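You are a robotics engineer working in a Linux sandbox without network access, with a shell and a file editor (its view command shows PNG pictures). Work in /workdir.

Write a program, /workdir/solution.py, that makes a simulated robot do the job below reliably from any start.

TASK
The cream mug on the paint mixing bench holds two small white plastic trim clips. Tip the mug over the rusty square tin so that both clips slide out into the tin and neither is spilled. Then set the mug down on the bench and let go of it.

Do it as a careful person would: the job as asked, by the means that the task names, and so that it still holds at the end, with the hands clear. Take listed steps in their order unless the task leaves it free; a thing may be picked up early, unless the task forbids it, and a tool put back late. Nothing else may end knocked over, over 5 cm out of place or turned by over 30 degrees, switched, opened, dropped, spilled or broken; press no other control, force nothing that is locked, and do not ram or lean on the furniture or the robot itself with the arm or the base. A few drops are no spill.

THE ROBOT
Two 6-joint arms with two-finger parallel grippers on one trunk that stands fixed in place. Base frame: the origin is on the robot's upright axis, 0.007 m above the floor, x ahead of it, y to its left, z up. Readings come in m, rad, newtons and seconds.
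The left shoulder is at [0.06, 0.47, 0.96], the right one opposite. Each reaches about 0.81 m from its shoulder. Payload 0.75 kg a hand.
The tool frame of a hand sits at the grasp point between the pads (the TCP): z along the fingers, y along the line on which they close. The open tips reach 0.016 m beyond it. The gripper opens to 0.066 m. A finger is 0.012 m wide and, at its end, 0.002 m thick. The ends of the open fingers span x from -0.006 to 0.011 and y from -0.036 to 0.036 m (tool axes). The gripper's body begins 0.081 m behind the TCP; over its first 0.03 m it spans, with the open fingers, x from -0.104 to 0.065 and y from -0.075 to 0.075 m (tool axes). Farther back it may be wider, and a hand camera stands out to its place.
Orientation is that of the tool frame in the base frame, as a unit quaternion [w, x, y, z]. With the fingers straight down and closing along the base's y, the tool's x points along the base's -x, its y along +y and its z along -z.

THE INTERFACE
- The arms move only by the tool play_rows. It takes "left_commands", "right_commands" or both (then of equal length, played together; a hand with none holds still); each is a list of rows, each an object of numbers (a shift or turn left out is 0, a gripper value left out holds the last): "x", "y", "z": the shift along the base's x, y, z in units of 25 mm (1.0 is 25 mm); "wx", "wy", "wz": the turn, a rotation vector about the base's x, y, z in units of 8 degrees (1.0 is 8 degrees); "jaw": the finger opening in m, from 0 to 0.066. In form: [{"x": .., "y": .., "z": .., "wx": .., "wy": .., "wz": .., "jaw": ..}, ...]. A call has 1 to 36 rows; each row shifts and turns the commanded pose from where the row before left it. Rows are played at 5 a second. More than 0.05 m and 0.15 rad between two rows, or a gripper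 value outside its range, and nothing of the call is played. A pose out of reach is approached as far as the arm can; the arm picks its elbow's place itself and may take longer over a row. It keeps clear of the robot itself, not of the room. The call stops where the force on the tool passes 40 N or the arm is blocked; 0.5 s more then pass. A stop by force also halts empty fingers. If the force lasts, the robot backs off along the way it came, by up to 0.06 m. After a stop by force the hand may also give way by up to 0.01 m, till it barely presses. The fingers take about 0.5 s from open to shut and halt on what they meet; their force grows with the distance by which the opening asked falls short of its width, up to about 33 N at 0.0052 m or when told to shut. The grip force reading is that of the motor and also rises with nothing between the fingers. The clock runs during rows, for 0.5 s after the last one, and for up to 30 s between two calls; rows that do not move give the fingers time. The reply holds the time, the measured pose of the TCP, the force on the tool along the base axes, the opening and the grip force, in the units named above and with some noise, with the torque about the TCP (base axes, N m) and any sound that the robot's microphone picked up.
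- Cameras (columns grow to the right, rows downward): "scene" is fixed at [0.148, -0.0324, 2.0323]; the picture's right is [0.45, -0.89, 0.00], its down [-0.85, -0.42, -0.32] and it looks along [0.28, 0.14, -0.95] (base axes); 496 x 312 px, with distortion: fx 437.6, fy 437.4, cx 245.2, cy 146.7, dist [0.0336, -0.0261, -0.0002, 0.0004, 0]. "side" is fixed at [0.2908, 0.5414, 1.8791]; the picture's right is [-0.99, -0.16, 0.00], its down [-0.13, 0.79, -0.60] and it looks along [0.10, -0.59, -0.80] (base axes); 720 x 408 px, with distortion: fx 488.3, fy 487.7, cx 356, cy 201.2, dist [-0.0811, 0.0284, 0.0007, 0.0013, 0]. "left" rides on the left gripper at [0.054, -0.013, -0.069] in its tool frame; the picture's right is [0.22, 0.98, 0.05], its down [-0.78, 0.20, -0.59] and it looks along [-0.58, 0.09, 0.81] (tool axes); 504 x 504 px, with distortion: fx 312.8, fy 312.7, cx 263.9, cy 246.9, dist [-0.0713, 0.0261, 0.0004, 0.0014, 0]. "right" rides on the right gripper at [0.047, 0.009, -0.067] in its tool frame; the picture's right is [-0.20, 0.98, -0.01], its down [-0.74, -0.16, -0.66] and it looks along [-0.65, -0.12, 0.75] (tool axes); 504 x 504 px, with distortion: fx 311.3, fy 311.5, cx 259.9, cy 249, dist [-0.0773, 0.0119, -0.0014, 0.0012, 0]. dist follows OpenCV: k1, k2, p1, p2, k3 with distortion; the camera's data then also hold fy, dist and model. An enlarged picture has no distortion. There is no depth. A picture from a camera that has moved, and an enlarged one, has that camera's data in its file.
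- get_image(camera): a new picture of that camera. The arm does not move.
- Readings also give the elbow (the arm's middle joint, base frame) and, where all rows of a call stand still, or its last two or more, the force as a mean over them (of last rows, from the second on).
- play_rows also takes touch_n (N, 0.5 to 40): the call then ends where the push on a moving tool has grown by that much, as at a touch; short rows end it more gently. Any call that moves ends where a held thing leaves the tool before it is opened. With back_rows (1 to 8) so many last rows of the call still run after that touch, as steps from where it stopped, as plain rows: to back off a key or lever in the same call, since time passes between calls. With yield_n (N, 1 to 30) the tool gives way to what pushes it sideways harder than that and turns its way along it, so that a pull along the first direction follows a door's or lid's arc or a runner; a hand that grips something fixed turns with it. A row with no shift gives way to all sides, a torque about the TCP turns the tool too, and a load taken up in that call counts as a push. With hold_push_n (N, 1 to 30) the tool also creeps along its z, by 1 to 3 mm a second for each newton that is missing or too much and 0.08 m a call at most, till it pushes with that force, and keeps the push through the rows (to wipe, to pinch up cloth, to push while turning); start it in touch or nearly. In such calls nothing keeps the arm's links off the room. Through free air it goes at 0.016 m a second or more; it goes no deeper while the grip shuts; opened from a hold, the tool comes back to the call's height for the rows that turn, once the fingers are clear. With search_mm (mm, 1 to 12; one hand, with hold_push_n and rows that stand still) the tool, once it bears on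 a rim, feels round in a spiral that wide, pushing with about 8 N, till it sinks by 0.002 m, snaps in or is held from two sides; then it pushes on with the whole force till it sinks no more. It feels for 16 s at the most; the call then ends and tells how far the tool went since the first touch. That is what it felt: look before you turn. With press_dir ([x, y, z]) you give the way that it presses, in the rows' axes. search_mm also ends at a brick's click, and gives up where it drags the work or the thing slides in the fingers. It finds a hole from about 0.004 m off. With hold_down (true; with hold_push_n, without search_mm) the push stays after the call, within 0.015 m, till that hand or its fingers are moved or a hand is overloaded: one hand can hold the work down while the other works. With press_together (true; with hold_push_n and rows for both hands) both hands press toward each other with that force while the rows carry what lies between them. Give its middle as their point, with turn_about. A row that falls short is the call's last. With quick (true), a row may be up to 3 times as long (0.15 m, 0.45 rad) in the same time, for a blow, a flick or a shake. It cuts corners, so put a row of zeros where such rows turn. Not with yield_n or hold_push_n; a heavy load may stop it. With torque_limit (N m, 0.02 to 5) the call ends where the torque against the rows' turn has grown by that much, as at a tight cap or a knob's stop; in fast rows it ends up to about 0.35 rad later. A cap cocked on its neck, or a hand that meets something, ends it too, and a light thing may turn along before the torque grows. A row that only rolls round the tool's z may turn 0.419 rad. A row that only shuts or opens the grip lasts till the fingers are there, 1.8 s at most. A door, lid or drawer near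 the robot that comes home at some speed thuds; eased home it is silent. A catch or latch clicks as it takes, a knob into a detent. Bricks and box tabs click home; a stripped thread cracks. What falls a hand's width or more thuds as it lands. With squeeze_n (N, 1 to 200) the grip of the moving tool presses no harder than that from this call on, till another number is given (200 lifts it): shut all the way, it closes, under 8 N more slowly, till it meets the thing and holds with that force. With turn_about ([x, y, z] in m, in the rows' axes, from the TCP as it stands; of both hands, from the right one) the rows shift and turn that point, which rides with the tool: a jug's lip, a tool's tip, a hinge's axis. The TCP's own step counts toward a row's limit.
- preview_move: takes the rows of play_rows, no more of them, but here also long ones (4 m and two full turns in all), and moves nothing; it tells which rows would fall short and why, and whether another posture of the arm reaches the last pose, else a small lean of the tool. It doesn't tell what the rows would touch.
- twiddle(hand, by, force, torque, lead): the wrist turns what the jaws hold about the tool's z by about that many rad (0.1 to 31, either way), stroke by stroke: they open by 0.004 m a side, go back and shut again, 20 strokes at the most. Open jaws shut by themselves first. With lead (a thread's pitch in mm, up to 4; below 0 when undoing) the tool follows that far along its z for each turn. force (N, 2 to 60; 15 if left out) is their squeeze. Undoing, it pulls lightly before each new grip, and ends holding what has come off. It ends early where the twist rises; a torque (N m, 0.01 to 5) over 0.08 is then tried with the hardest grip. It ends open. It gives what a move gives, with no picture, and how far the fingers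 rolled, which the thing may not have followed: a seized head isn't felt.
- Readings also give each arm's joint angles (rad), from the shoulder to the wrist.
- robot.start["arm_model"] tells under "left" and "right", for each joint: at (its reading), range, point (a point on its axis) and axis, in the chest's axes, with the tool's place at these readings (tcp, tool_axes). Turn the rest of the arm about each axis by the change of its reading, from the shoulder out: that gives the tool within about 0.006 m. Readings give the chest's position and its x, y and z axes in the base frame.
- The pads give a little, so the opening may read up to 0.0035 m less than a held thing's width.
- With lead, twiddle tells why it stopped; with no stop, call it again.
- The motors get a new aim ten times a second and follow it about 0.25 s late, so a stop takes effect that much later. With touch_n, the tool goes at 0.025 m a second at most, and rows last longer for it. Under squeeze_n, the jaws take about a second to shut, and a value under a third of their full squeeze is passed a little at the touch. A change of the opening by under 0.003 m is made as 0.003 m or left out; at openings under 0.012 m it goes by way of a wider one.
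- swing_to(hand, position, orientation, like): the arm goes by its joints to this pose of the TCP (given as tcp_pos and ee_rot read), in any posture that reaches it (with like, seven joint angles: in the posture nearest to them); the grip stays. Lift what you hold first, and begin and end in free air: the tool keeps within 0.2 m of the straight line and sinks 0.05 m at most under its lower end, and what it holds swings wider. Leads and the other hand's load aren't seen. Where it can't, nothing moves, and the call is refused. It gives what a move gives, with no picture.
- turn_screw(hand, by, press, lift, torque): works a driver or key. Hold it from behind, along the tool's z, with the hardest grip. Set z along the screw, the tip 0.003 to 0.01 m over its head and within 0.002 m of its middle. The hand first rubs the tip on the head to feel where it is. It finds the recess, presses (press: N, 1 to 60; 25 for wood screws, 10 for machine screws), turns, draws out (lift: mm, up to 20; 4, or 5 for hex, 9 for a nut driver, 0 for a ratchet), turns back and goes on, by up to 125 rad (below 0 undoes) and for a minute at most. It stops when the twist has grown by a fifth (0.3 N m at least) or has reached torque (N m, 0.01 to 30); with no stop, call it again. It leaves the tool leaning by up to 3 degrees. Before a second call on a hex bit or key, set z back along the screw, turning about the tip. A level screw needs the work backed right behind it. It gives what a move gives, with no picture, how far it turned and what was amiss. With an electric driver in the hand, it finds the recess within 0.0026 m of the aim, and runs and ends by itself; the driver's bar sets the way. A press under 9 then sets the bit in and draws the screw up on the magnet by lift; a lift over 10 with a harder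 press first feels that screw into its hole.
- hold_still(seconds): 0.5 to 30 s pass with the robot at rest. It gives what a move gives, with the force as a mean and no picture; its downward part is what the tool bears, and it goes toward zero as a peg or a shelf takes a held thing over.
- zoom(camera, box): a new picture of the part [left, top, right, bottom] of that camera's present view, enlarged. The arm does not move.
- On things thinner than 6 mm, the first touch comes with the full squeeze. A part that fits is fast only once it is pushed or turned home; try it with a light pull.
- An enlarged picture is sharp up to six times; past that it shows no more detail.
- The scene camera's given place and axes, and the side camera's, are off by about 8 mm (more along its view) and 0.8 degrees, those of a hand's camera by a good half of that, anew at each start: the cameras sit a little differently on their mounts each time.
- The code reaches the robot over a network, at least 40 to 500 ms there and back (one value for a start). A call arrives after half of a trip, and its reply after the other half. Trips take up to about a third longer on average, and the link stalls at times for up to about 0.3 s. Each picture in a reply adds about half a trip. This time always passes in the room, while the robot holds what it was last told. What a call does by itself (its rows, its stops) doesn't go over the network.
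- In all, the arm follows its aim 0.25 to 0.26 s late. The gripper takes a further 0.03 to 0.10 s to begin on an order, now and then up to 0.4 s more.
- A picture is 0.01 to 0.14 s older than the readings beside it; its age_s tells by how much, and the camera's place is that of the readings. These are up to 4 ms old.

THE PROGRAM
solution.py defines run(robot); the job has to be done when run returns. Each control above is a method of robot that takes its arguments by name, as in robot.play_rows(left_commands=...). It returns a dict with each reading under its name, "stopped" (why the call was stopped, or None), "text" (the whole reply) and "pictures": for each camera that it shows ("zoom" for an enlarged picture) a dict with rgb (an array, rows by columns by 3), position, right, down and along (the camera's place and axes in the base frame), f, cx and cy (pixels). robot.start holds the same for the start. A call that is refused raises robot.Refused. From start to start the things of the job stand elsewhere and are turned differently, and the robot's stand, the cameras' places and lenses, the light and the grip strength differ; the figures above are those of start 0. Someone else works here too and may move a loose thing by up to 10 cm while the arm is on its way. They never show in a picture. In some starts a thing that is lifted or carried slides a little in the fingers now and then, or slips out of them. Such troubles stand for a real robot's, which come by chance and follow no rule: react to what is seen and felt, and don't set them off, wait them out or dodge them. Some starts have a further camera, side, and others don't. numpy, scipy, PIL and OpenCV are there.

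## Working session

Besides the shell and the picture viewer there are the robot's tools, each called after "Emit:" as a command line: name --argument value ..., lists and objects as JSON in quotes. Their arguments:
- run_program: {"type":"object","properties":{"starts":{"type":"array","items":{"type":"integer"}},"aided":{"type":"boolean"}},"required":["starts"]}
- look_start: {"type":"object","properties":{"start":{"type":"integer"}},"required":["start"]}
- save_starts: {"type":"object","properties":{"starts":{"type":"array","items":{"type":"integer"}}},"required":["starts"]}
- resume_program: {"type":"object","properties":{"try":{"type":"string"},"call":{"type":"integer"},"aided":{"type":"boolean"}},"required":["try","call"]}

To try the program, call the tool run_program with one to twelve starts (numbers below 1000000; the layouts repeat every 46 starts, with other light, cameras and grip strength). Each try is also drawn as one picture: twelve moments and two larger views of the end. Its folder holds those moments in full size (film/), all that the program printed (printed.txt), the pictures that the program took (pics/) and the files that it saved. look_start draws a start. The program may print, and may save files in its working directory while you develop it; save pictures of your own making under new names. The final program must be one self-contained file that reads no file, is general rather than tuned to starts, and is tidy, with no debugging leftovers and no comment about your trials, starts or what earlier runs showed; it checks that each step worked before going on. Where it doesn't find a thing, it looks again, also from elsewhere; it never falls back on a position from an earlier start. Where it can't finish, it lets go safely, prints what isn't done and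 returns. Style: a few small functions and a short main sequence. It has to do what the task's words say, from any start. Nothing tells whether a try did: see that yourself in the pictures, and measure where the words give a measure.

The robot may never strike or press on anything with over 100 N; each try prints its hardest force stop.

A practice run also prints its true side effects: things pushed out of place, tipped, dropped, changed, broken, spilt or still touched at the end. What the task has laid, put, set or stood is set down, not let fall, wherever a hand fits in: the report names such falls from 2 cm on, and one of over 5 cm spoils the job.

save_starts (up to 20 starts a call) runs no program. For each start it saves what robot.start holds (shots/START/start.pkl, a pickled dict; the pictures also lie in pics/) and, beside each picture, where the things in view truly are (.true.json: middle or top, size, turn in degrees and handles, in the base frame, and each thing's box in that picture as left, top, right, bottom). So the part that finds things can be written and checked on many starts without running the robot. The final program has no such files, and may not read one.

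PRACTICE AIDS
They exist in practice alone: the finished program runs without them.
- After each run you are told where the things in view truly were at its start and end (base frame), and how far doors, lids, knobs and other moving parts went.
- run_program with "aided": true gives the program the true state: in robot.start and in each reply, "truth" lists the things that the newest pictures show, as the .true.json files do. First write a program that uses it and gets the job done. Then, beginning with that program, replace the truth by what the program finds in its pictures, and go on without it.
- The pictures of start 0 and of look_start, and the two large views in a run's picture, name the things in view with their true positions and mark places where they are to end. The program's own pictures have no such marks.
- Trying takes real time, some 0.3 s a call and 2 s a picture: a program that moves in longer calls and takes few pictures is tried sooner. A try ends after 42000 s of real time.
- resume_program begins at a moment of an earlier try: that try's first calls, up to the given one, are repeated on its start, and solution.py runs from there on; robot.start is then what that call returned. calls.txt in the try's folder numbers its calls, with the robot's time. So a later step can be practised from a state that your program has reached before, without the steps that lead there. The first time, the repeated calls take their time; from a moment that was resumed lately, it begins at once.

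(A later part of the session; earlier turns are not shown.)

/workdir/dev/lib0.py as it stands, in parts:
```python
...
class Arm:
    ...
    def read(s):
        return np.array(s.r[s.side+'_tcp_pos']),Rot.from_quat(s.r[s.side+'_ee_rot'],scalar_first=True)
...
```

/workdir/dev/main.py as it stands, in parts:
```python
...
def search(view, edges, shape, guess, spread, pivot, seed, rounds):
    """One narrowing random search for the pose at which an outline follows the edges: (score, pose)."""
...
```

```bash
cd /workdir && python3 dev/g.py 022
```

```text
022_start12  <.18> <.46> lGRIP10.1/28 aim[.57 T15/15 w7.2] <.47> aim[.38 T15/15 w7.2] <.48> {T106 5,-16,40} ! {T122 -24,-16,36} ! {T136 -33,-19,41} {T152 -40,-10,53} <.43> lan[.46 T15/18 w6.8] lan[.42 T15/18 w6.8] t4 <.48> 
     OK / 
022_start14  <.47> rGRIP10.4/28 aim[.38 T21/19 w7.2] <.42> aim[.41 T15/19 w7.2] <.42> {T106 15,13,22} ! {T121 -12,12,12} ! {T136 -22,14,15} {T151 -30,7,27} <.44> lan[.43 T22/21 w7.2] lan[.42 T15/21 w7.2] <.46> 
     OK / 
022_start15  <.51> rGRIP9.2/29 shift_mug <.51> <.44> lGRIP9.2/28 aim[.52 T6/7 w7.2] <.50> aim[.56 T11/7 w7.2] <.45> {T103 15,-9,26} ! {T118 -10,-10,24} ! {T133 -20,-11,24} {T148 -28,-3,38} <.43> lan[.53 T8/8 w7.2] lan[.46 T9/8 w7.2] t8 <.50> 
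     OK / 
022_start16  <.39> rGRIP10.1/26 shift_mug <.39> <.38> lGRIP10.4/23 aim[.50 T22/22 w6.4] <.36> aim[.35 T22/22 w6.4] <.48> aim[.48 T21/24 w6.4] <.34> aim[.34 T21/24 w6.4] <.48> {T109 23,-26,1} ! {T124 -1,-28,-1} {T139 -9,-30,4} {T154 -17,-22,14} pou[.39 T152/154 w6.2] pou[.63 T155/154 w6.2] aim[.49 T21/22 w6.2] <.44> aim[.38 T19/22 w6.2] <.48> {T107 15,-18,15} {T120 -7,-8,7} {T137 -20,-7,11} {T166 -33,-13,39} pou[.45 T165/166 w5.3] pou[.71 T166/166 w5.3] <.39> lan[.49 T22/23 w5.0] lan[.38 T21/23 w5.0] <.40> 
     OK / 
022_start17  <.45> rGRIP9.8/26 aim[.54 T11/15 w7.3] <.26> aim[.45 T15/15 w7.3] <.37> {T106 1,18,20} ! {T121 -17,19,14} ! {T136 -28,20,20} {T150 -37,11,30} <.46> lan[.48 T19/19 w6.7] lan[.49 T27/19 w6.7] t4 <.46> 
     OK / 
022_start3  <.42> rGRIP9.9/32 shift_mug <.44> <.43> rGRIP9.7/26 aim[.56 T8/19 w5.5] <.36> aim[.42 T19/19 w5.5] <.35> {T105 10,7,1} ! {T119 -16,8,-2} ! {T133 -27,9,-2} {T150 -35,2,12} <.44> lan[.58 T13/21 w4.2] lan[.42 T21/21 w4.2] t3 t2 <.44> 
     OK / 
022_start4  <.36> <.39> <.39> rGRIP10.4/26 shift_mug <.40> <.41> lGRIP11.2/26 aim[.47 T15/? w6.2] <.39> aim[.46 T16/? w6.2] <.40> ! pou[.51 T154/? w6.2] pou[.43 T151/? w6.2] aim[.46 T13/? w6.2] <.41> aim[.46 T11/? w6.2] <.43> pou[.57 T166/? w5.2] pou[.48 T170/? w5.2] <.41> lan[.42 T20/? w4.8] lan[.50 T14/? w4.8] <.41> 
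     Trouble: the left hand did not get to its goal / OK / 
022_start9  <.36> rGRIP9.5/24 aim[.53 T13/15 w7.7] <.37> aim[.54 T15/15 w7.7] <.43> aim[.55 T11/10 w7.7] <.18> aim[.54 T11/10 w7.7] <.45> cameras cam[.50 T14/10 w66.1] <.66> {T97 3,8,28} {T112 -23,9,26} !! {T127 -32,11,31} {T142 -41,4,41} <.36> lan[.49 T10/10 w7.7] lan[.59 T10/10 w7.7] t1 <.36> 
     OK / 
```

View /workdir/runs/022_start4/film.png

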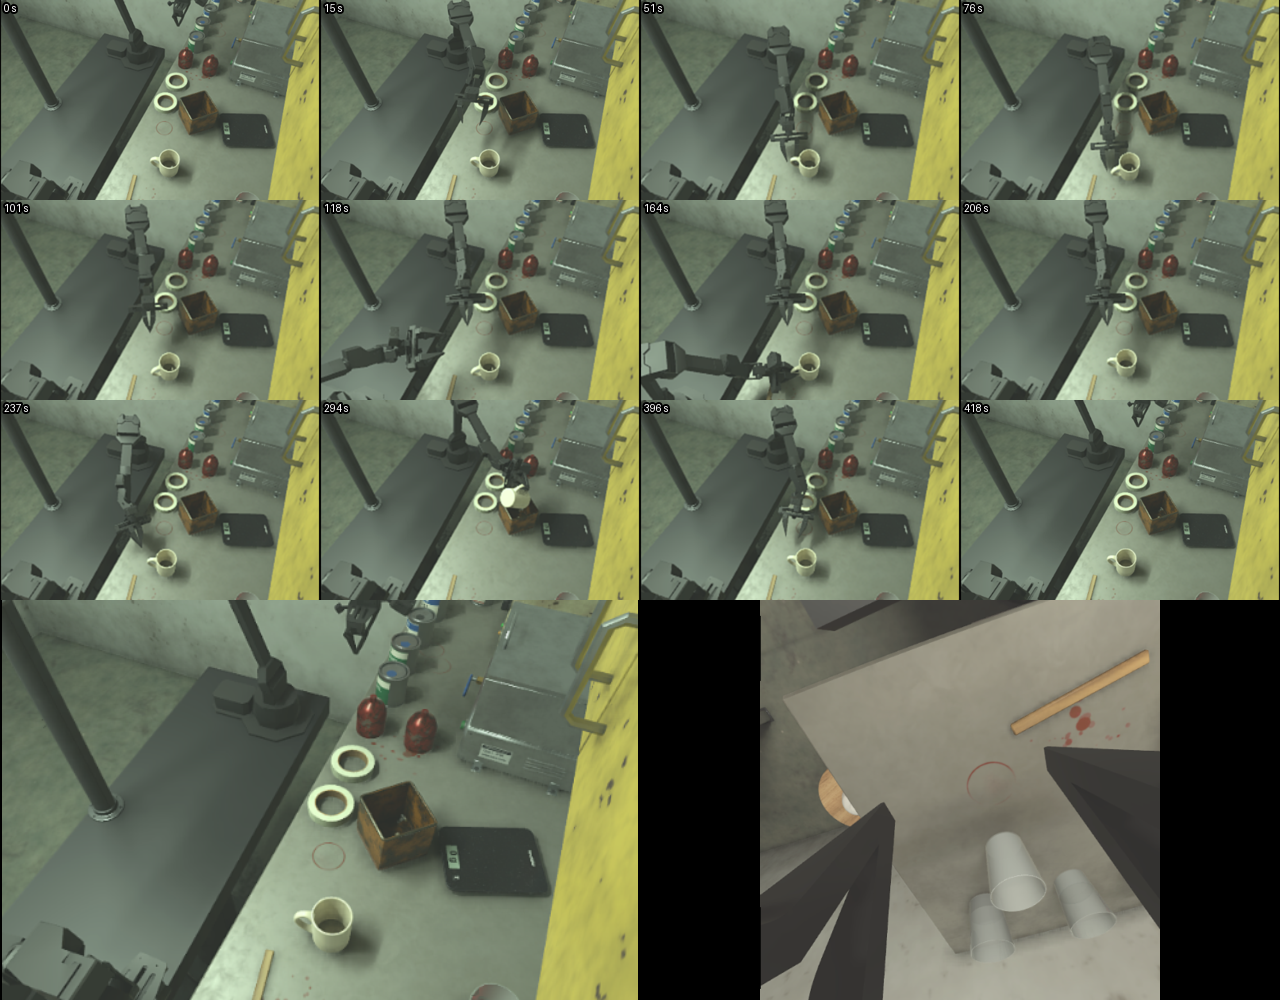

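```bash
cd /workdir && awk '($1+0<125 || $1=="fit") {print}' runs/022_start4/log.txt | awk 'NR<=125' | cut -c1-150
```

```text
  fit 0 recognise mug 0.58 456.1 -112.9 880.1 12.3 0.0 0.0 | off 6.1 -2.9 0.1 12.3 0.0 0.0
  fit 1 locate mug 0.59 458.4 -118.4 892.8 13.4 0.0 0.0 | off 1.0 -5.8 12.7 1.1 0.0 0.0
  fit 2 locate mug 0.61 458.7 -119.0 894.3 13.4 0.0 0.0 | off 0.1 -0.7 1.5 0.0 0.0 0.0
  fit 3 recognise tin 0.42 495.8 157.4 882.4 40.8 0.0 0.0 | off -14.2 -12.6 2.4 40.8 0.0 0.0
  fit 4 locate tin 0.40 499.7 150.1 889.3 40.9 0.0 0.0 | off -1.8 -8.1 6.9 0.1 0.0 0.0
12.4 l take 13 365.2 -33.5 1149.5 -75.9 -5.1 -0.5 w 66.0/0 F 16 e0.006 j-46,-36,43  
14.7 l take 7 367.6 -39.1 1051.8 -77.6 41.4 -0.7 w 66.0/0 F 21 e0.005 j-151,-41,141  
  fit 5 recognise tin 0.40 493.7 156.8 882.3 -138.5 0.0 0.0 | off -16.3 -13.2 2.3 -138.5 0.0 0.0
  fit 6 locate tin 0.36 499.8 151.1 888.4 -139.8 0.0 0.0 | off -0.7 8.2 6.1 -1.3 0.0 0.0
17.9 l close_in 1 368.7 -38.1 1050.1 -76.9 42.7 -0.2 w 66.0/0 F 19 e0.005 j-153,-41,143  
  fit 7 find_own_fingers fingers 0.74 367.7 -43.2 1050.7 -76.9 42.7 -0.2 | off 3.1 -2.2 3.6 -0.0 0.0 -0.0
  fit 8 locate mug 0.62 482.8 -138.1 893.0 13.5 -0.9 -3.7 | off 19.1 -24.2 -1.3 0.1 -0.9 -3.7
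  fit 9 locate mug 0.62 482.8 -138.1 893.0 13.6 -0.9 -3.7 | off -0.0 0.0 0.0 0.1 -0.0 -0.0
21.3 l close_in 2 383.4 -49.2 1049.0 -75.8 37.7 1.5 w 66.0/0 F 4 e0.006 j-147,-36,136  
  fit 10 find_own_fingers fingers 0.74 383.4 -49.1 1049.0 -75.8 37.7 1.5 | off -0.1 -0.0 -0.0 0.0 0.0 0.0
  fit 11 locate mug 0.61 485.2 -137.4 893.4 17.4 -1.8 -5.7 | off 2.5 0.1 0.3 3.7 -1.1 -2.0
  fit 12 locate mug 0.60 485.3 -137.5 893.3 17.3 -1.9 -5.8 | off 0.1 -0.1 -0.1 -0.1 -0.0 -0.0
25.3 l close_in 5 397.1 -78.1 973.4 -71.8 16.3 2.7 w 66.0/0 F 7 e0.009 j-52,-23,42  
26.4 l close_in 1 391.6 -80.5 971.2 -71.8 15.9 2.3 w 66.0/0 F 6 e0.009 j-49,-23,39  
  fit 13 find_own_fingers fingers 0.63 391.7 -80.7 971.2 -71.8 15.9 2.3 | off 0.2 0.0 0.1 0.0 0.0 -0.0
  fit 14 locate mug 0.51 486.1 -123.1 877.3 17.5 -1.7 -3.1 | off 4.5 15.1 -14.7 0.3 0.2 2.6
  fit 15 locate mug 0.54 485.6 -122.3 877.1 18.7 -1.3 -2.3 | off -0.2 0.8 -0.2 1.2 0.3 0.8
29.5 l close_in 1 390.1 -73.5 952.9 -71.0 19.8 1.2 w 66.0/0 F 8 e0.010 j-53,-21,44  
30.6 l close_in 1 390.9 -70.6 948.4 -71.2 21.0 0.6 w 66.0/0 F 4 e0.010 j-56,-20,47  
31.9 l close_in 2 392.6 -70.9 948.9 -71.3 22.3 0.2 w 66.0/0 F 8 e0.010 j-61,-19,53  
33.2 l close_in 2 393.5 -72.8 959.6 -71.3 22.3 0.2 w 66.0/0 F 7 e0.011 j-66,-18,58  
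  fit 16 find_own_fingers fingers 0.68 393.5 -72.7 959.6 -71.3 22.3 0.2 | off -0.1 0.0 -0.0 -0.0 0.0 0.0
  fit 17 locate mug 0.58 485.2 -120.4 878.0 21.8 -0.8 -0.4 | off 0.2 2.0 1.0 3.1 0.4 2.0
  fit 18 locate mug 0.58 485.0 -120.4 878.0 27.4 -0.7 -0.5 | off -0.1 0.1 -0.0 2.7 -0.0 -0.0
38.3 l jaw 8 396.2 -72.4 961.7 -71.0 22.3 0.5 w 24.0/0 F 8 e0.011 j-67,-18,59  
40.0 l close_in 4 405.4 -116.8 971.6 -62.2 19.7 1.9 w 24.0/0 F 19 einf j-30,-7,27  
41.7 l close_in 4 407.0 -120.4 955.0 -61.9 19.3 1.5 w 24.0/0 F 6 einf j-20,-9,17  
42.8 l close_in 1 405.1 -120.4 950.5 -61.9 19.3 1.5 w 24.0/0 F 7 einf j-17,-10,14  
  fit 19 close_in mug 0.39 477.8 -122.9 875.7 27.4 -0.7 -0.5 | off -7.6 1.0 -2.2 0.0 0.0 -0.0
45.2 l take 3 402.9 -133.4 935.0 -62.0 21.7 0.8 w 24.0/0 F 20 einf j-21,-6,20  
46.5 l take 2 405.1 -137.8 938.7 -62.1 21.8 0.6 w 24.0/0 F 19 einf j-29,-5,28  
47.6 l take 1 404.8 -137.8 938.1 -62.4 22.0 0.6 w 24.0/0 F 16 einf j-32,-5,30  
48.7 l take 1 405.7 -136.9 937.3 -62.4 22.2 0.7 w 24.0/0 F 9 einf j-35,-5,33  
50.0 l take 1 405.8 -136.2 936.0 -62.4 22.8 0.9 w 24.0/0 F 10 einf j-41,-4,39  
51.2 l take 2 406.3 -136.4 937.4 -62.2 23.0 0.7 w 24.0/0 F 8 einf j-46,-4,44  
52.3 l take 1 406.5 -135.7 936.1 -62.2 23.3 0.7 w 24.0/0 F 5 einf j-50,-3,48  
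53.6 l take 2 406.7 -136.0 936.9 -62.1 23.6 0.7 w 24.0/0 F 5 einf j-57,-3,55  
55.0 l take 2 406.0 -137.4 938.6 -62.0 23.6 0.6 w 24.0/0 F 4 einf j-64,-3,62  
56.1 l take 1 405.2 -137.5 938.0 -62.2 23.9 0.7 w 24.0/0 F 8 einf j-69,-2,67  
57.2 l take 1 405.0 -137.2 938.7 -62.2 23.9 0.4 w 24.2/0 F 8 einf j-76,-2,74  
59.1 l take 5 418.4 -165.4 956.8 -62.7 19.5 0.9 w 23.8/0 F 16 einf j-94,-3,92  
61.9 l take 8 419.6 -168.5 941.1 -62.8 18.6 1.6 w 23.8/0 F 6 einf j-48,-4,45  
63.6 l take 4 420.7 -164.5 926.9 -62.6 18.8 1.5 w 23.8/0 F 7 einf j-32,-6,29  
67.8 l jaw 8 422.9 -162.7 924.9 -62.5 18.7 1.4 w 0.0/21 F 4 einf j-30,-6,27  
70.7 l jaw 8 422.7 -162.6 924.4 -62.7 18.8 1.4 w 24.0/0 F 4 einf j-33,-6,30  
72.0 l let_go 1 422.8 -160.0 919.2 -62.4 20.3 0.8 w 24.0/0 F 15 einf j-38,-5,36  
73.3 l let_go 2 422.3 -162.0 922.8 -62.4 21.0 0.3 w 24.0/0 F 11 einf j-56,-3,54  
74.8 l let_go 1 420.5 -164.3 925.1 -62.6 21.5 0.4 w 24.0/0 F 5 einf j-79,-3,77  
75.9 l let_go 1 420.4 -164.3 924.7 -62.7 21.7 0.5 w 24.0/0 F 4 einf j-85,-3,83  
78.4 l jaw 8 420.3 -164.5 923.8 -62.7 22.1 0.4 w 34.0/0 F 3 einf j-98,-3,96  
80.3 l let_go 4 406.6 -140.2 940.0 -62.6 22.7 1.2 w 34.0/0 F 21 einf j-52,-3,50  
82.8 l jaw 8 406.4 -139.7 939.5 -62.4 22.4 0.1 w 50.4/0 F 17 einf j-44,-4,42  
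85.0 l let_go 7 381.7 -91.3 968.5 -62.5 22.1 0.2 w 50.4/0 F 21 einf j-23,-8,21  
86.5 l let_go 2 380.8 -89.1 965.4 -62.5 21.7 0.3 w 50.4/0 F 19 einf j-20,-9,18  
89.1 l jaw 8 380.9 -88.7 965.3 -62.9 21.4 0.0 w 0.0/22 F 19 einf j-22,-10,20  
90.5 l retire 3 379.1 -81.8 969.3 -62.2 25.8 -0.1 w 0.0/22 F 7 einf j-54,-4,53  
91.6 l retire 6 378.9 -81.5 971.1 -62.3 25.8 -0.0 w 0.0/22 F 7 einf j-57,-3,55  
92.8 l retire 6 378.8 -80.7 971.5 -62.1 26.4 -0.2 w 0.0/22 F 5 einf j-70,-3,69  
93.9 l retire 6 378.3 -80.7 972.3 -62.2 26.3 0.1 w 0.0/22 F 6 einf j-74,-3,72  
95.3 l retire 6 378.4 -80.3 973.2 -62.4 27.0 -0.4 w 0.0/22 F 5 einf j-94,-3,93  
96.4 l retire 5 378.2 -80.2 974.7 -62.4 27.0 0.1 w 0.0/22 F 5 einf j-100,-3,99  
97.6 l retire 5 377.3 -79.5 976.5 -62.3 27.6 -0.5 w 0.0/22 F 6 einf j-118,-3,117  
98.7 l retire 5 376.6 -79.0 979.8 -62.6 28.3 -0.4 w 0.0/22 F 7 einf j-135,-5,133  
100.6 l retire 5 371.3 -68.8 1033.2 -63.2 41.8 -0.6 w 0.0/22 F 10 einf j-174,-34,173  
102.5 l retire 7 374.0 -71.3 1093.3 -61.9 17.7 1.2 w 0.0/22 F 19 einf j-140,-4,138  
103.5 l retire 7 373.7 -71.4 1094.6 -61.8 17.0 1.0 w 0.0/22 F 19 einf j-129,-4,127  
104.9 l retire 7 373.4 -71.3 1096.1 -62.1 16.5 1.0 w 0.0/22 F 17 einf j-120,-3,118  
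  fit 20 recognise mug 0.55 462.7 -125.8 880.6 40.7 0.0 0.0 | off 2.7 -5.8 0.6 40.7 0.0 0.0
  fit 21 locate mug 0.49 463.0 -127.2 878.8 40.5 0.0 0.0 | off -0.7 -1.2 -1.8 -0.2 0.0 0.0
  fit 22 locate mug 0.47 463.1 -126.8 878.3 40.5 0.0 0.0 | off 0.4 0.2 -0.5 -1.0 0.0 0.0
  fit 23 recognise tin 0.39 496.3 157.5 882.0 131.1 0.0 0.0 | off -13.7 -22.5 2.0 131.1 0.0 0.0
  fit 24 locate tin 0.39 499.8 150.6 888.7 130.5 0.0 0.0 | off -7.4 1.9 6.8 -0.6 0.0 0.0
117.7 r take 5 322.5 -218.2 1136.2 29.2 -5.1 -0.5 w 66.0/0 F 14 e0.005 j48,-44,-43  
120.0 r take 7 316.4 -223.9 1040.2 27.4 40.8 -0.5 w 66.0/0 F 11 e0.006 j141,-34,-127  
  fit 25 recognise tin 0.39 496.2 157.3 882.5 -139.0 0.0 0.0 | off -13.8 -12.7 2.5 -139.0 0.0 0.0
  fit 26 locate tin 0.39 499.9 150.3 889.0 -139.5 0.0 0.0 | off 1.8 7.6 6.5 -0.5 0.0 0.0
123.1 r close_in 1 322.4 -220.6 1035.2 28.7 42.5 0.1 w 66.0/0 F 12 e0.006 j145,-33,-133  
  fit 27 find_own_fingers fingers 0.69 318.5 -218.4 1035.4 28.7 42.5 0.1 | off -1.9 3.8 -1.5 0.0 0.0 -0.0
  fit 28 locate mug 0.66 471.8 -136.4 880.7 44.2 -1.2 -0.6 | off 0.4 -12.9 2.4 3.7 -1.2 -0.6
  fit 29 locate mug 0.66 471.8 -136.4 880.7 44.2 -1.2 -0.7 | off -0.0 0.0 -0.0 0.0 0.0 -0.0
  fit 30 find_own_fingers fingers 0.67 358.4 -224.3 964.8 32.3 20.3 -0.1 | off 0.5 -0.0 -0.1 -0.0 0.0 0.0
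  fit 31 locate mug 0.65 472.6 -147.1 870.2 42.8 -0.0 -1.5 | off -7.1 -8.1 -10.5 -1.4 1.2 -0.9
  fit 32 locate mug 0.66 472.6 -147.2 870.2 42.8 0.0 -1.4 | off -0.1 0.0 -0.0 -0.0 0.1 0.0
  fit 33 find_own_fingers fingers 0.64 356.6 -231.3 958.6 30.4 21.7 -1.4 | off -0.5 0.0 0.1 0.0 0.0 0.0
  fit 34 locate mug 0.67 472.3 -145.5 870.2 43.1 0.2 -1.3 | off 0.9 1.4 0.0 0.3 0.2 0.2
  fit 35 locate mug 0.67 472.3 -145.5 870.2 43.1 0.3 -1.2 | off 0.0 0.0 -0.0 0.0 0.0 0.0
  fit 36 close_in mug 0.62 472.9 -146.1 869.3 43.1 0.3 -1.2 | off 0.0 -0.8 -0.9 -0.0 0.0 0.0
  fit 37 recognise mug 0.57 445.2 -116.3 882.2 17.5 0.0 0.0 | off 5.2 -6.3 2.2 17.5 0.0 0.0
  fit 38 locate mug 0.52 446.7 -119.0 883.2 16.3 0.0 0.0 | off 0.6 -3.0 1.1 -1.2 0.0 0.0
  fit 39 locate mug 0.52 446.7 -119.1 883.2 16.3 0.0 0.0 | off -0.0 -0.0 -0.0 -0.1 0.0 0.0
  fit 40 recognise tin 0.39 495.8 157.4 882.3 -138.2 0.0 0.0 | off -14.2 -22.6 2.3 -138.2 0.0 0.0
  fit 41 locate tin 0.40 499.8 150.2 889.1 -139.5 0.0 0.0 | off 1.8 8.0 6.8 -1.2 0.0 0.0
  fit 42 recognise tin 0.41 495.6 157.9 881.5 40.7 0.0 0.0 | off -14.4 -12.1 1.5 40.7 0.0 0.0
  fit 43 locate tin 0.41 499.7 150.0 889.4 40.8 0.0 0.0 | off -2.0 -8.7 7.9 0.1 0.0 0.0
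  fit 44 find_own_fingers fingers 0.46 306.0 -61.8 1042.0 -45.2 42.3 0.4 | off -6.0 0.3 -2.7 -0.0 0.0 0.0
  fit 45 locate mug 0.65 460.6 -150.5 882.0 16.3 0.4 -2.3 | off 4.5 -34.0 -1.2 0.1 0.4 -2.3
  fit 46 locate mug 0.65 460.6 -150.5 882.0 16.1 0.4 -2.3 | off 0.0 -0.0 0.0 -0.2 -0.0 0.0
  fit 47 find_own_fingers fingers 0.45 325.7 -93.7 1035.0 -47.4 40.7 -1.9 | off 1.8 0.1 1.8 0.0 0.0 0.0
  fit 48 locate mug 0.65 461.4 -149.3 882.2 15.9 0.1 -2.1 | off 1.1 0.9 0.2 -0.2 -0.3 0.2
  fit 49 locate mug 0.65 461.4 -149.3 882.2 16.0 0.1 -2.1 | off -0.0 -0.0 -0.0 0.0 0.0 0.0
  fit 50 find_own_fingers fingers 0.46 347.5 -115.9 970.2 -47.0 19.2 -2.0 | off 5.2 0.3 3.5 -0.0 0.0 -0.0
  fit 51 locate mug 0.67 456.1 -134.9 870.3 16.9 1.0 0.6 | off -1.1 15.7 -11.4 1.0 0.9 2.6
  fit 52 locate mug 0.68 456.3 -134.9 870.4 15.1 0.3 0.2 | off 0.2 0.0 0.2 -1.8 -0.8 -0.3
  fit 53 find_own_fingers fingers 0.47 339.2 -99.0 958.3 -46.2 24.9 1.5 | off 0.1 0.0 0.0 -0.0 0.0 0.0
  fit 54 locate mug 0.71 455.2 -137.3 871.7 14.8 0.4 -0.5 | off -1.8 -2.0 1.3 -0.2 0.1 -0.6
  fit 55 locate mug 0.70 455.2 -137.3 871.8 14.7 0.4 -0.5 | off 0.0 -0.0 0.0 -0.1 -0.1 -0.0
  fit 56 close_in mug 0.59 457.1 -135.8 871.6 14.7 0.4 -0.5 | off 2.2 0.9 -0.1 -0.0 0.0 0.0
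  fit 57 sightings mug 0.47 516.4 180.3 1062.2 49.0 13.6 -6.1 | off 16.5 33.4 9.9 -2.0 -0.4 2.8
  SEEN 0.47 T15 hand -84.9 -53.7 57.2 -90.0 -2.8 13.6
  fit 58 locate tin 0.39 499.0 154.8 883.1 41.1 0.0 0.0 | off -5.2 -11.1 4.5 0.3 0.0 0.0
  fit 59 sightings mug 0.46 528.5 131.4 1064.8 52.2 13.1 -8.6 | off -13.6 -5.7 -0.8 0.9 -1.4 -0.4
  SEEN 0.46 T16 hand -55.8 -13.9 65.9 -92.9 0.3 12.6
  fit 60 locate tin 0.40 506.8 128.3 881.8 41.5 0.0 0.0 | off 7.4 6.3 0.6 0.8 0.0 0.0
  fit 61 sightings mug 0.51 468.7 114.9 1158.6 -129.3 25.6 -173.7 | off -7.9 17.8 -8.5 3.6 3.5 6.0
  SEEN 0.51 T154 hand -69.3 -26.5 71.4 -95.6 -5.6 18.0
  fit 62 sightings mug 0.43 474.6 91.5 1152.3 -132.2 28.6 -177.9 | off 8.9 -0.5 -9.9 6.2 0.4 3.2
  SEEN 0.43 T151 hand -81.7 -6.6 73.7 -98.2 -3.1 14.8
  fit 63 sightings mug 0.46 513.3 184.8 1060.0 50.0 13.1 -1.7 | off 16.8 33.0 9.0 -1.7 -0.4 3.1
  SEEN 0.46 T13 hand -85.5 -52.5 58.5 -90.3 -3.1 13.6
  fit 64 locate tin 0.41 499.6 151.9 886.9 40.8 0.0 0.0 | off -9.0 -13.4 3.2 -0.0 0.0 0.0
```

```bash
cd /workdir && cat dev/ov.py; python3 dev/ov.py view/a.png 3 022_start4:9,12,15,17,18,19
```

```text
"""python3 dev/ov.py out.png ncols rundir:idx ...   overlay of logged fits"""
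import sys,pickle,cv2,numpy as np
sys.path.insert(0,'dev')
from main import *
_c={}
def load(run,i):
    if run not in _c: _c[run]=pickle.load(open(f'runs/{run}/data.pkl','rb'))
    d=_c[run][i]; pic=dict(d['pic']); pic['rgb']=cv2.imdecode(pic['rgb'],1)
    v=View(pic); v.pose=d['pose']; v.free=np.unpackbits(d['free'])[:v.light.size].reshape(v.light.shape).astype(np.float32)
    return v,d
def draw(v,thing,pose,text='',size=600,gain=1.0):
    im=np.clip(v.picture['rgb'][...,::-1].astype(np.float32)*gain,0,255).astype(np.uint8); k=size/max(im.shape[:2])
    im=cv2.resize(im,None,fx=k,fy=k,interpolation=cv2.INTER_CUBIC); out=np.zeros((size,size,3),np.uint8); out[:im.shape[0],:im.shape[1]]=im[:size,:size]
    if thing is not None:
        pts,_=thing.outline((inv(pose)@v.pose)[:3,3])
        for p in v.pixels(place(pose,pts)): cv2.circle(out,(int((p.real+.5)*k),int((p.imag+.5)*k)),1,(0,0,255),-1)
    cv2.putText(out,text,(4,16),0,0.5,(0,255,255),1); return out
def grid(ims,n):
    ims=ims+[np.zeros_like(ims[0])]*(-len(ims)%n); return np.vstack([np.hstack(ims[i:i+n]) for i in range(0,len(ims),n)])
if __name__=='__main__':
    ims=[]; n=int(sys.argv[2])
    for a in sys.argv[3:]:
        run,ids=a.split(':')
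        for i in ids.split(','):
            v,d=load(run,int(i)); ims.append(draw(v,{'mug':MUG,'tin':TIN}.get(d['thing']),d['found'],f"{run}:{i} {d['who']} {d['score']:.2f}",size=min(600,1600//n)))
    cv2.imwrite(sys.argv[1],grid(ims,n))
```

View /workdir/view/a.png

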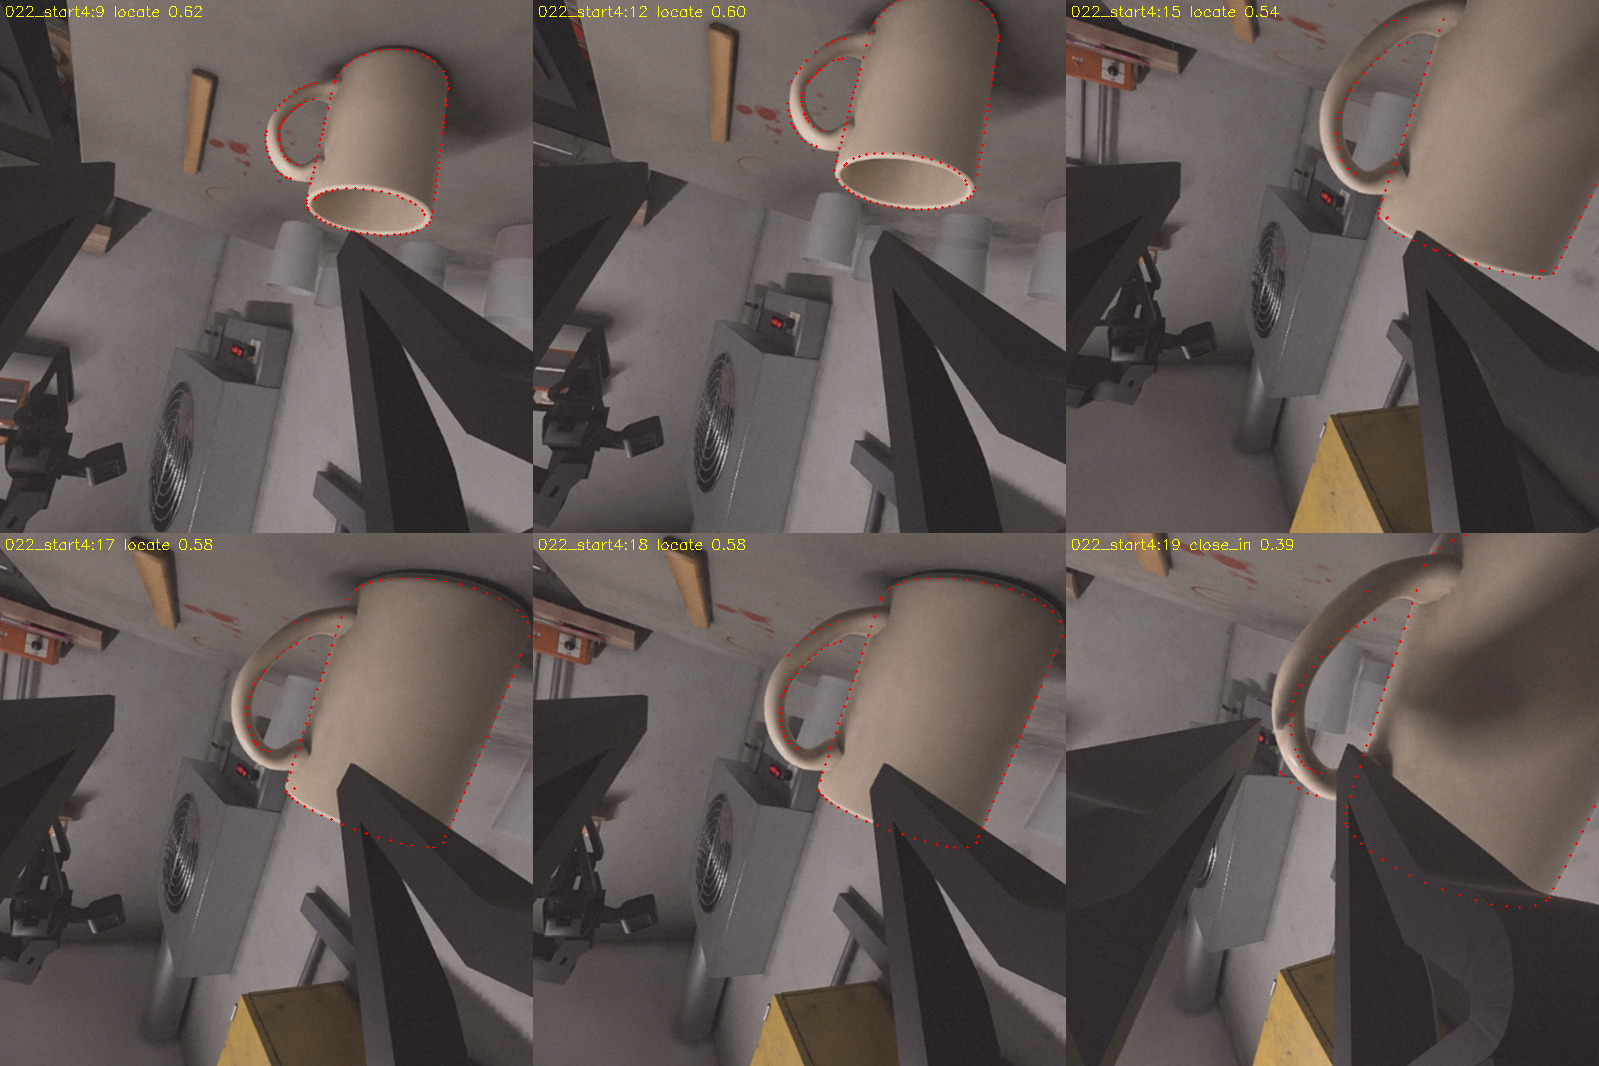

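```bash
cd /workdir && cat > dev/t19.py <<'E'
"""yaw error of mug fits vs truth by stage"""
import sys,glob,re
for r in sorted(sum([glob.glob('runs/'+a+'*') for a in sys.argv[1:]],[])):
    L=open(r+'/log.txt').read().split('\n'); o=''
    # truth yaw = next logged
    ty=[None]*len(L); cur=None
    for i in reversed(range(len(L))):
        m=re.search(r'\], (-?[\d.]+), (\d+)\)',L[i])
        if m: cur=float(m.group(1))
        ty[i]=cur
    pitch=90; prev=''
    for i,l in enumerate(L):
        p=l.split()
        if not p: continue
        if p[0] not in('fit','SEEN','LIP'):
            pitch=float(p[8]); who=p[2]; hy=float(p[7]); continue
        if p[0]=='fit' and p[3]=='mug' and ty[i] is not None:
            e=(float(p[8])-ty[i]+360)%360-180
            if p[2]=='recognise': fixed=True; o+=' |'; n=0
            elif p[2]=='locate':
                n+=1
                if n%2==0: o+=' %s%+.0f'%('F' if fixed else 'A' if pitch>32 else 'B',e); fixed=False
            elif p[2]=='close_in': o+=' C%s(sk%.0f)'%(p[4][1:],(hy-ty[i]+360)%360-180)
    print(r[5:],o)
E
python3 dev/t19.py 017 021 022
```

```text
017_start0  | F-0 A-2 A-2 B-2 C.62(sk-2) | F-1 A-1 A-1 B-2 C.62(sk-64) | F-148 | | F+0 | F-176 |
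017_start12  | F+0 A+2 B-3 C.58(sk-72) | F-130 | F-37 | | F+33 | F-16 |
017_start17  | F+2 A+4 A+1 B+4 C.56(sk71)
017_start9  | F-1 A-1 B-61 | F-2 A-5 B-58 | F-1 A-1 B-61 | F-0 A-1 B-60 | F-1 A-1 B-61 | F-2 A-4 A-4 B-56 | F-2 A-5 B-57 | F-2 A-4 B-55 | F-2 A-4 A-4 B-56
021_start0  | F-0 A-2 A-3 B-2 C.63(sk-1) | F-0 A-1 A-0 B-2 C.64(sk-63)
021_start12  | F+0 A+3 B-3 C.60(sk-72)
021_start16  | F+1 A+2 B+5 C.58(sk72) | F+0 A+3 B-34 | F+0 A+3 B+2 C.54(sk70) | F-1 A+2 B+2 C.67(sk-11) | F+0 A+3 B+3 C.60(sk2) | F-1 A-4 A-3 B-7 B-6 C.62(sk-67)
021_start9  | F-2 A-2 B-29 | F-1 A-2 B-6 B-5 C.49(sk72)
022_start12  | F+0 A+3 B-3 C.60(sk-72)
022_start14  | F+1 A+5 A+4 B+7 B+9 C.53(sk75)
022_start15  | F+0 A-1 A-1 B-0 C.61(sk-0) | F-0 A+1 A-1 B-5 C.60(sk-73)
022_start16  | F+1 A+3 B+2 C.66(sk13) | F-0 A+2 B-7 B-7 C.59(sk-81)
022_start17  | F-0 A+2 A+3 B+5 C.56(sk72)
022_start3  | F-1 A+0 A+0 B+1 C.63(sk0) | F+0 A+1 A+2 B+0 C.50(sk69)
022_start4 
022_start9  | F-2 A-2 B-8 B-8 C.48(sk76)
```

```bash
cd /workdir && for r in 16 3; do grep -n -E " pour | aim |sightings|SEEN|LIP|locate tin" runs/022_start$r/log.txt | awk '/ pour /{f=1} f' | head -34 | cut -c1-170; echo; done
```

```text
83:127.2 l pour 8 351.6 -144.7 990.4 -94.8 -3.9 -2.5 w 7.0/14 F 22 e0.004 j-57,-52,49 ([0.42, -0.116, 0.982], -172.0, 25) 
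84:128.3 l pour 2 353.1 -143.3 990.2 -94.8 -3.9 -3.0 w 7.0/14 F 5 e0.004 j-57,-52,50 ([0.421, -0.115, 0.981], -172.0, 25) 
85:130.9 l pour 9 354.5 -145.8 1102.9 -95.7 -3.6 -1.3 w 7.0/14 F 12 e0.013 j-71,-46,68 ([0.419, -0.118, 1.096], -174.0, 24) 
86:132.4 l pour 4 350.6 -139.4 1132.0 -95.7 -4.2 -0.7 w 7.0/14 F 20 e0.013 j-73,-45,72 ([0.414, -0.111, 1.125], -175.0, 24) 
87:135.3 l aim 11 537.8 23.4 1179.2 -20.4 -6.7 3.3 w 6.4/13 F 22 e0.006 j64,-36,-67 ([0.549, 0.097, 1.154], -98.0, 22) 
88:136.6 l aim 3 543.9 17.7 1157.6 -20.0 -6.7 2.9 w 6.4/12 F 10 e0.005 j61,-37,-63 ([0.554, 0.092, 1.132], -98.0, 22) 
89:  fit 31 sightings mug 0.50 563.3 88.2 1077.6 80.1 20.9 -7.1 | off 16.5 -7.8 0.6 10.0 8.7 -2.4
90:  SEEN 0.50 T22 hand -96.5 1.0 49.3 -101.9 4.2 22.0
91:  fit 32 locate tin 0.36 565.4 60.4 882.4 -16.3 0.0 0.0 | off 21.8 -4.6 -0.7 -1.2 0.0 0.0
92:  fit 33 sightings mug 0.35 566.9 95.4 1076.9 80.6 20.4 -7.3 | off 24.4 -9.0 1.3 10.4 8.2 -2.8
93:  SEEN 0.35 T22 hand -103.5 4.0 48.5 -102.3 4.5 21.5
94:  fit 34 locate tin 0.48 547.9 57.0 885.7 -14.3 0.0 0.0 | off 4.4 -19.9 3.2 0.8 0.0 0.0
95:140.7 l aim 2 556.8 4.4 1131.9 -19.4 -5.6 0.8 w 6.4/13 F 23 e0.005 j62,-37,-61 ([0.566, 0.079, 1.105], -96.0, 24) 
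96:  fit 35 sightings mug 0.48 576.0 74.9 1053.1 81.9 19.7 -6.5 | off 18.4 -10.1 4.7 10.6 5.6 -3.7
97:  SEEN 0.48 T21 hand -94.8 3.5 50.5 -102.6 4.8 18.7
98:  fit 36 locate tin 0.34 564.3 59.3 873.6 -16.1 0.0 0.0 | off 3.1 -2.5 -0.9 -1.0 0.0 0.0
99:  fit 37 sightings mug 0.34 579.3 83.2 1051.4 83.0 20.1 -6.9 | off 27.5 -10.5 5.0 11.7 6.0 -4.3
100:  SEEN 0.34 T21 hand -103.8 6.9 48.9 -103.7 5.6 18.8
101:  fit 38 locate tin 0.48 555.6 66.2 872.3 -15.1 0.0 0.0 | off -7.5 -7.2 -0.2 0.0 0.0 0.0
102:147.1 l pour 14 566.0 20.6 1123.0 -16.1 -4.7 -65.4 w 6.4/13 F 23 e0.005 j64,-40,4 ([0.563, 0.051, 1.067], -21.0, 88) 
103:148.3 l pour 2 564.9 26.1 1132.7 -15.9 -4.5 -65.2 w 6.2/12 F 26 e0.005 j66,-39,2 ([0.565, 0.056, 1.076], -43.0, 88) 
104:150.0 l pour 5 565.4 32.2 1134.7 -16.5 -6.2 -86.1 w 6.2/11 F 28 e0.005 j61,-39,28 ([0.563, 0.045, 1.081], 71.0, 109) 
105:  LIP T109 23,-26,1
106:151.5 l pour 4 566.9 38.7 1132.3 -15.4 -6.4 -101.3 w 6.2/12 F 27 e0.005 j60,-41,43 ([0.562, 0.04, 1.084], 74.0, 124)  heard: thud
107:  LIP T124 -1,-28,-1
108:153.0 l pour 4 573.2 57.3 1128.6 -15.0 -6.4 -116.5 w 6.2/12 F 26 e0.005 j57,-40,62 ([0.566, 0.05, 1.09], 75.0, 139) 
109:  LIP T139 -9,-30,4
110:154.5 l pour 4 579.3 72.1 1123.0 -15.1 -5.8 -131.6 w 6.2/12 F 25 e0.005 j55,-39,80 ([0.569, 0.058, 1.096], 74.0, 154) 
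111:  LIP T154 -17,-22,14
112:156.4 l pour 6 579.0 72.5 1122.9 -15.1 -5.8 -131.6 w 6.2/12 F 26 e0.005 j55,-39,81 ([0.569, 0.058, 1.096], 75.0, 154) 
113:  fit 39 sightings mug 0.39 563.0 19.3 1144.1 -104.6 28.1 -176.8 | off -37.0 -21.8 14.9 0.4 6.4 -1.9
114:  SEEN 0.39 T152 hand -39.0 0.5 44.9 -92.3 2.1 20.3
115:  fit 40 sightings mug 0.63 544.4 8.9 1148.4 -105.3 25.5 -179.9 | off -27.5 -7.4 1.7 0.7 9.1 -4.6
116:  SEEN 0.63 T155 hand -52.6 -16.5 53.4 -92.7 5.0 22.9

84:124.4 r pour 8 475.9 -82.3 1000.1 99.2 -4.0 1.4 w 7.0/18 F 17 e0.002 j-79,-81,56 ([0.542, -0.095, 0.991], -172.0, 7) 
85:127.0 r pour 9 485.8 -82.7 1109.7 99.5 -4.9 2.4 w 6.3/33 F 11 e0.003 j-81,-79,74 ([0.549, -0.102, 1.098], -174.0, 18) 
86:128.7 r pour 4 479.5 -85.2 1133.8 99.5 -5.0 1.9 w 6.3/33 F 15 e0.003 j-82,-79,76 ([0.542, -0.105, 1.123], -174.0, 18) 
87:131.2 r aim 8 482.7 95.8 1144.6 52.9 -4.9 -4.0 w 5.5/33 F 24 e0.015 j2,-15,-6 ([0.522, 0.043, 1.128], 141.0, 18) 
88:132.4 r aim 2 488.1 102.9 1128.2 52.7 -4.4 -3.8 w 5.5/33 F 22 e0.021 j3,-16,-6 ([0.527, 0.05, 1.112], 141.0, 19) 
89:  fit 34 sightings mug 0.56 560.2 44.7 1056.2 -35.7 7.1 3.3 | off 33.4 15.5 9.8 3.0 -3.0 -1.3
90:  SEEN 0.56 T8 hand -100.7 8.6 59.7 89.0 -1.3 -10.9
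91:  fit 35 locate tin 0.36 532.4 60.2 867.1 115.3 0.0 0.0 | off 1.6 3.0 -0.1 0.6 0.0 0.0
92:  fit 36 sightings mug 0.42 516.3 67.6 1044.2 -35.7 18.6 -4.2 | off -12.3 4.6 -10.0 2.1 8.4 -8.8
93:  SEEN 0.42 T19 hand -67.9 7.4 66.5 89.9 -8.8 -22.4
94:  fit 37 locate tin 0.35 512.7 81.5 852.4 114.3 0.0 0.0 | off -4.9 -8.2 -1.0 -0.4 0.0 0.0
95:139.1 r pour 15 506.7 91.7 1128.4 48.5 -5.9 67.6 w 5.5/33 F 24 e0.023 j14,-18,54 ([0.51, 0.071, 1.075], -179.0, 86) 
96:140.8 r pour 5 514.0 85.1 1127.7 49.5 -6.7 88.6 w 5.5/33 F 7 e0.019 j5,-19,84 ([0.505, 0.076, 1.077], -56.0, 105) 
97:  LIP T105 10,7,1
98:142.4 r pour 4 516.9 81.5 1124.2 48.9 -6.6 103.2 w 5.5/33 F 6 e0.016 j6,-19,97 ([0.499, 0.08, 1.079], -49.0, 119)  heard: thud
99:  LIP T119 -16,8,-2
100:143.9 r pour 4 531.1 71.3 1116.1 48.6 -6.2 118.3 w 5.5/33 F 11 e0.015 j1,-20,117 ([0.505, 0.075, 1.08], -46.0, 133)  heard: thud
101:  LIP T133 -27,9,-2
102:145.5 r pour 4 545.4 59.0 1114.5 48.5 -6.2 133.7 w 4.6/33 F 7 e0.015 j-4,-20,138 ([0.513, 0.067, 1.09], -45.0, 150) 
103:  LIP T150 -35,2,12
104:147.4 r pour 6 545.3 59.1 1114.3 48.5 -6.2 133.7 w 4.6/33 F 6 e0.015 j-4,-20,138 ([0.513, 0.067, 1.09], -45.0, 150) 
105:150.6 r pour 12 508.3 93.2 1110.9 53.1 -4.1 54.6 w 4.6/33 F 15 e0.020 j-8,-17,62 ([0.521, 0.063, 1.061], 152.0, 76) 
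106:151.8 r pour 2 505.6 97.1 1109.4 53.2 -2.6 54.6 w 4.6/33 F 11 e0.025 j-8,-15,62 ([0.517, 0.066, 1.06], 146.0, 77) 
107:153.0 r pour 2 503.9 94.5 1130.0 51.6 -6.9 52.8 w 4.6/33 F 19 e0.022 j1,-18,52 ([0.518, 0.065, 1.08], 159.0, 74) 
108:155.4 r pour 8 490.2 105.0 1120.5 56.0 -3.9 0.8 w 4.6/33 F 19 e0.023 j-14,-16,15 ([0.53, 0.054, 1.101], 145.0, 25) 
109:156.6 r pour 2 489.9 104.2 1121.9 53.0 -5.6 -0.9 w 4.6/33 F 28 e0.019 j1,-18,-2 ([0.528, 0.052, 1.102], 142.0, 23) 
114:  fit 39 locate tin 0.44 531.7 60.0 874.3 24.6 0.0 0.0 | off 2.5 2.8 -2.5 0.4 0.0 0.0
119:  fit 40 sightings mug 0.58 562.8 -117.2 928.3 0.9 12.5 -1.6 | off 30.1 -17.1 13.0 2.8 0.3 -7.3
120:  SEEN 0.58 T13 hand -99.1 35.2 55.3 89.2 -7.3 -14.2
121:  fit 41 sightings mug 0.42 530.2 -83.3 920.1 -0.0 19.1 8.7 | off -1.1 14.2 -5.2 1.2 6.7 3.1
122:  SEEN 0.42 T21 hand -77.1 10.6 60.0 90.7 3.2 -20.7
152:  fit 46 locate tin 0.44 531.7 60.1 874.1 114.6 0.0 0.0 | off 2.4 -2.6 -2.3 0.5 0.0 0.0
```

```bash
cd /workdir && python3 dev/g.py 021 017 016 015 | grep -o -E "^[0-9]+_start[0-9]+|\{[^}]*\}" | tr '\n' ' ' | sed 's/ 0\([0-9][0-9]_start\)/\n0\1/g'; echo; grep -n "def tin_under_mug" -A22 dev/main_v7.py; grep -n "def aim" -A22 dev/main_v7.py
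```

```text
015_start10 {T110 -14,-2,65} {T126 -15,-10,64} {T142 -15,-20,70}
015_start11 {T106 -25,3,58} {T123 -24,-5,58} {T139 -27,-15,63}
015_start15
015_start16 {T102 -15,-5,59} {T117 -14,-5,58} {T136 -17,-14,65}
015_start19 {T105 -15,4,47} {T121 -18,12,44} {T137 -20,23,49}
015_start2 {T104 -7,3,59} {T120 -8,12,59} {T137 -10,24,67}
015_start3 {T104 -16,-4,32} {T120 -18,-12,34} {T137 -21,-22,42}
015_start4
015_start5 {T108 -11,1,33} {T124 -12,-7,33} {T141 -16,-18,42}
015_start7 {T110 -13,-3,55} {T126 -13,-4,58} {T142 -14,-12,66}
015_start8 {T109 -18,1,59} {T125 -19,-10,63} {T143 -17,-10,70}
015_start9 {T110 -10,-7,42} {T127 -10,-6,42} {T111 11,-11,22}
016_start0
016_start12 {T110 2,-34,44} {T124 -18,-36,50} {T139 -41,-38,56}
016_start14 {T114 10,-3,33} {T128 -15,-2,31} {T144 -43,-8,40}
016_start15 {T112 11,-8,33} {T126 -14,-9,33} {T141 -39,-2,40}
016_start16 {T111 23,-31,53} {T126 -2,-32,55} {T141 -25,-33,61}
016_start17
016_start4
016_start9
017_start0 {T118 -26,-1,49} {T140 -53,-2,53} {T154 -72,-5,64} {T164 -89,-6,76}
017_start12 {T111 -7,-15,43} {T127 -36,-18,44} {T141 -58,-11,50}
017_start17 {T106 16,5,62} {T122 -15,6,60} {T135 -37,6,62}
017_start9
021_start0 {T110 -11,-7,43} {T125 -32,-7,38} {T140 -42,-10,42} {T155 -47,-2,53}
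021_start12 {T106 -1,-18,43} {T122 -28,-19,39} {T136 -37,-22,44} {T152 -46,-12,56}
021_start16 {T103 20,-16,46} {T122 -8,-18,42} {T135 -17,-18,52} {T149 -31,-15,54} {T111 9,-20,57} {T125 -15,-22,54} {T142 -25,-12,52} {T165 -37,-17,76}
021_start9 {T108 4,-1,36} {T123 -6,0,37} {T137 -20,-10,47} 
600:    def tin_under_mug(self, arm, tin):
601-        """The tin's pose as the arm reckons it, from a picture of both the tin and the hooked mug, or None."""
602-        for view, seen in self.sightings(arm):
603-            view.hide(place(seen, MUG_HULL))
604-            view.hide(place(seen @ arm.seat(arm.slide), HAND_HULL))
605-            under = locate(view, TIN, tin, (20, 20, 3, 0, 0, 10))
606-            if under is not None:
607-                under[:3, 3] += (place(arm.mug, MUG_HULL) - place(seen, MUG_HULL)).mean(0)
608-                return raised(under, tin[2, 3] - under[2, 3])
609-        return None
610-
611-
612-# ---------------------------------------------------------------- planning
613-
614-def approach(arm, mug, skew):
615-    """Hand poses that lead over the mug and down to the grip on its handle."""
616-    bar = mug @ frame(HANDLE_BAR, skew)
617-    high = [bar @ frame((-0.1, 0, 0.2), pitch=CARRY_PITCH), bar @ frame((-0.1, 0, 0.1), pitch=GRIP_PITCH + 20)]
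618-    low = [bar @ frame(pitch=GRIP_PITCH) @ frame((depth, 0, 0)) for depth in (-0.08, -0.04, -0.022, 0.012)]
619-    return [arm.ready] + [arm.drawn_in(pose) for pose in high] + low
620-
621-
622-def lifting(arm, mug, skew):
782:    def aim(self):
783-        """Bring the mug over the tin, still short of spilling. Returns the heading of the fingers."""
784-        arm, start = self.arm, lifting(self.arm, self.mug, self.skew)[-1]
785-        for _ in range(3):
786-            effort, yaw = self.planner.pouring(arm, start)
787-            if effort > 0.2:
788-                raise Trouble("the tin is out of this arm's reach")
789-            for _ in range(3):
790-                arm.move(tipping(arm, self.tin, yaw, 0, arm.slide))
791-                expected, seen = self.tin, self.eyes.tin_under_mug(arm, self.tin)
792-                if seen is None or not near(expected, seen, 0.05):
793-                    break
794-                self.tin = seen
795-                if near(expected, seen, 0.02):
796-                    return yaw
797-            arm.move(start)
798-            self.look_at_tin()
799-        raise Trouble("no camera shows the tin under the mug")
800-
801-    def pour(self):
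802-        """Lift the mug and tip it slowly over the tin, again and farther if need be, till both clips have landed."""
803-        arm = self.arm
804-        arm.slide, arm.thuds = SAG, 0
```

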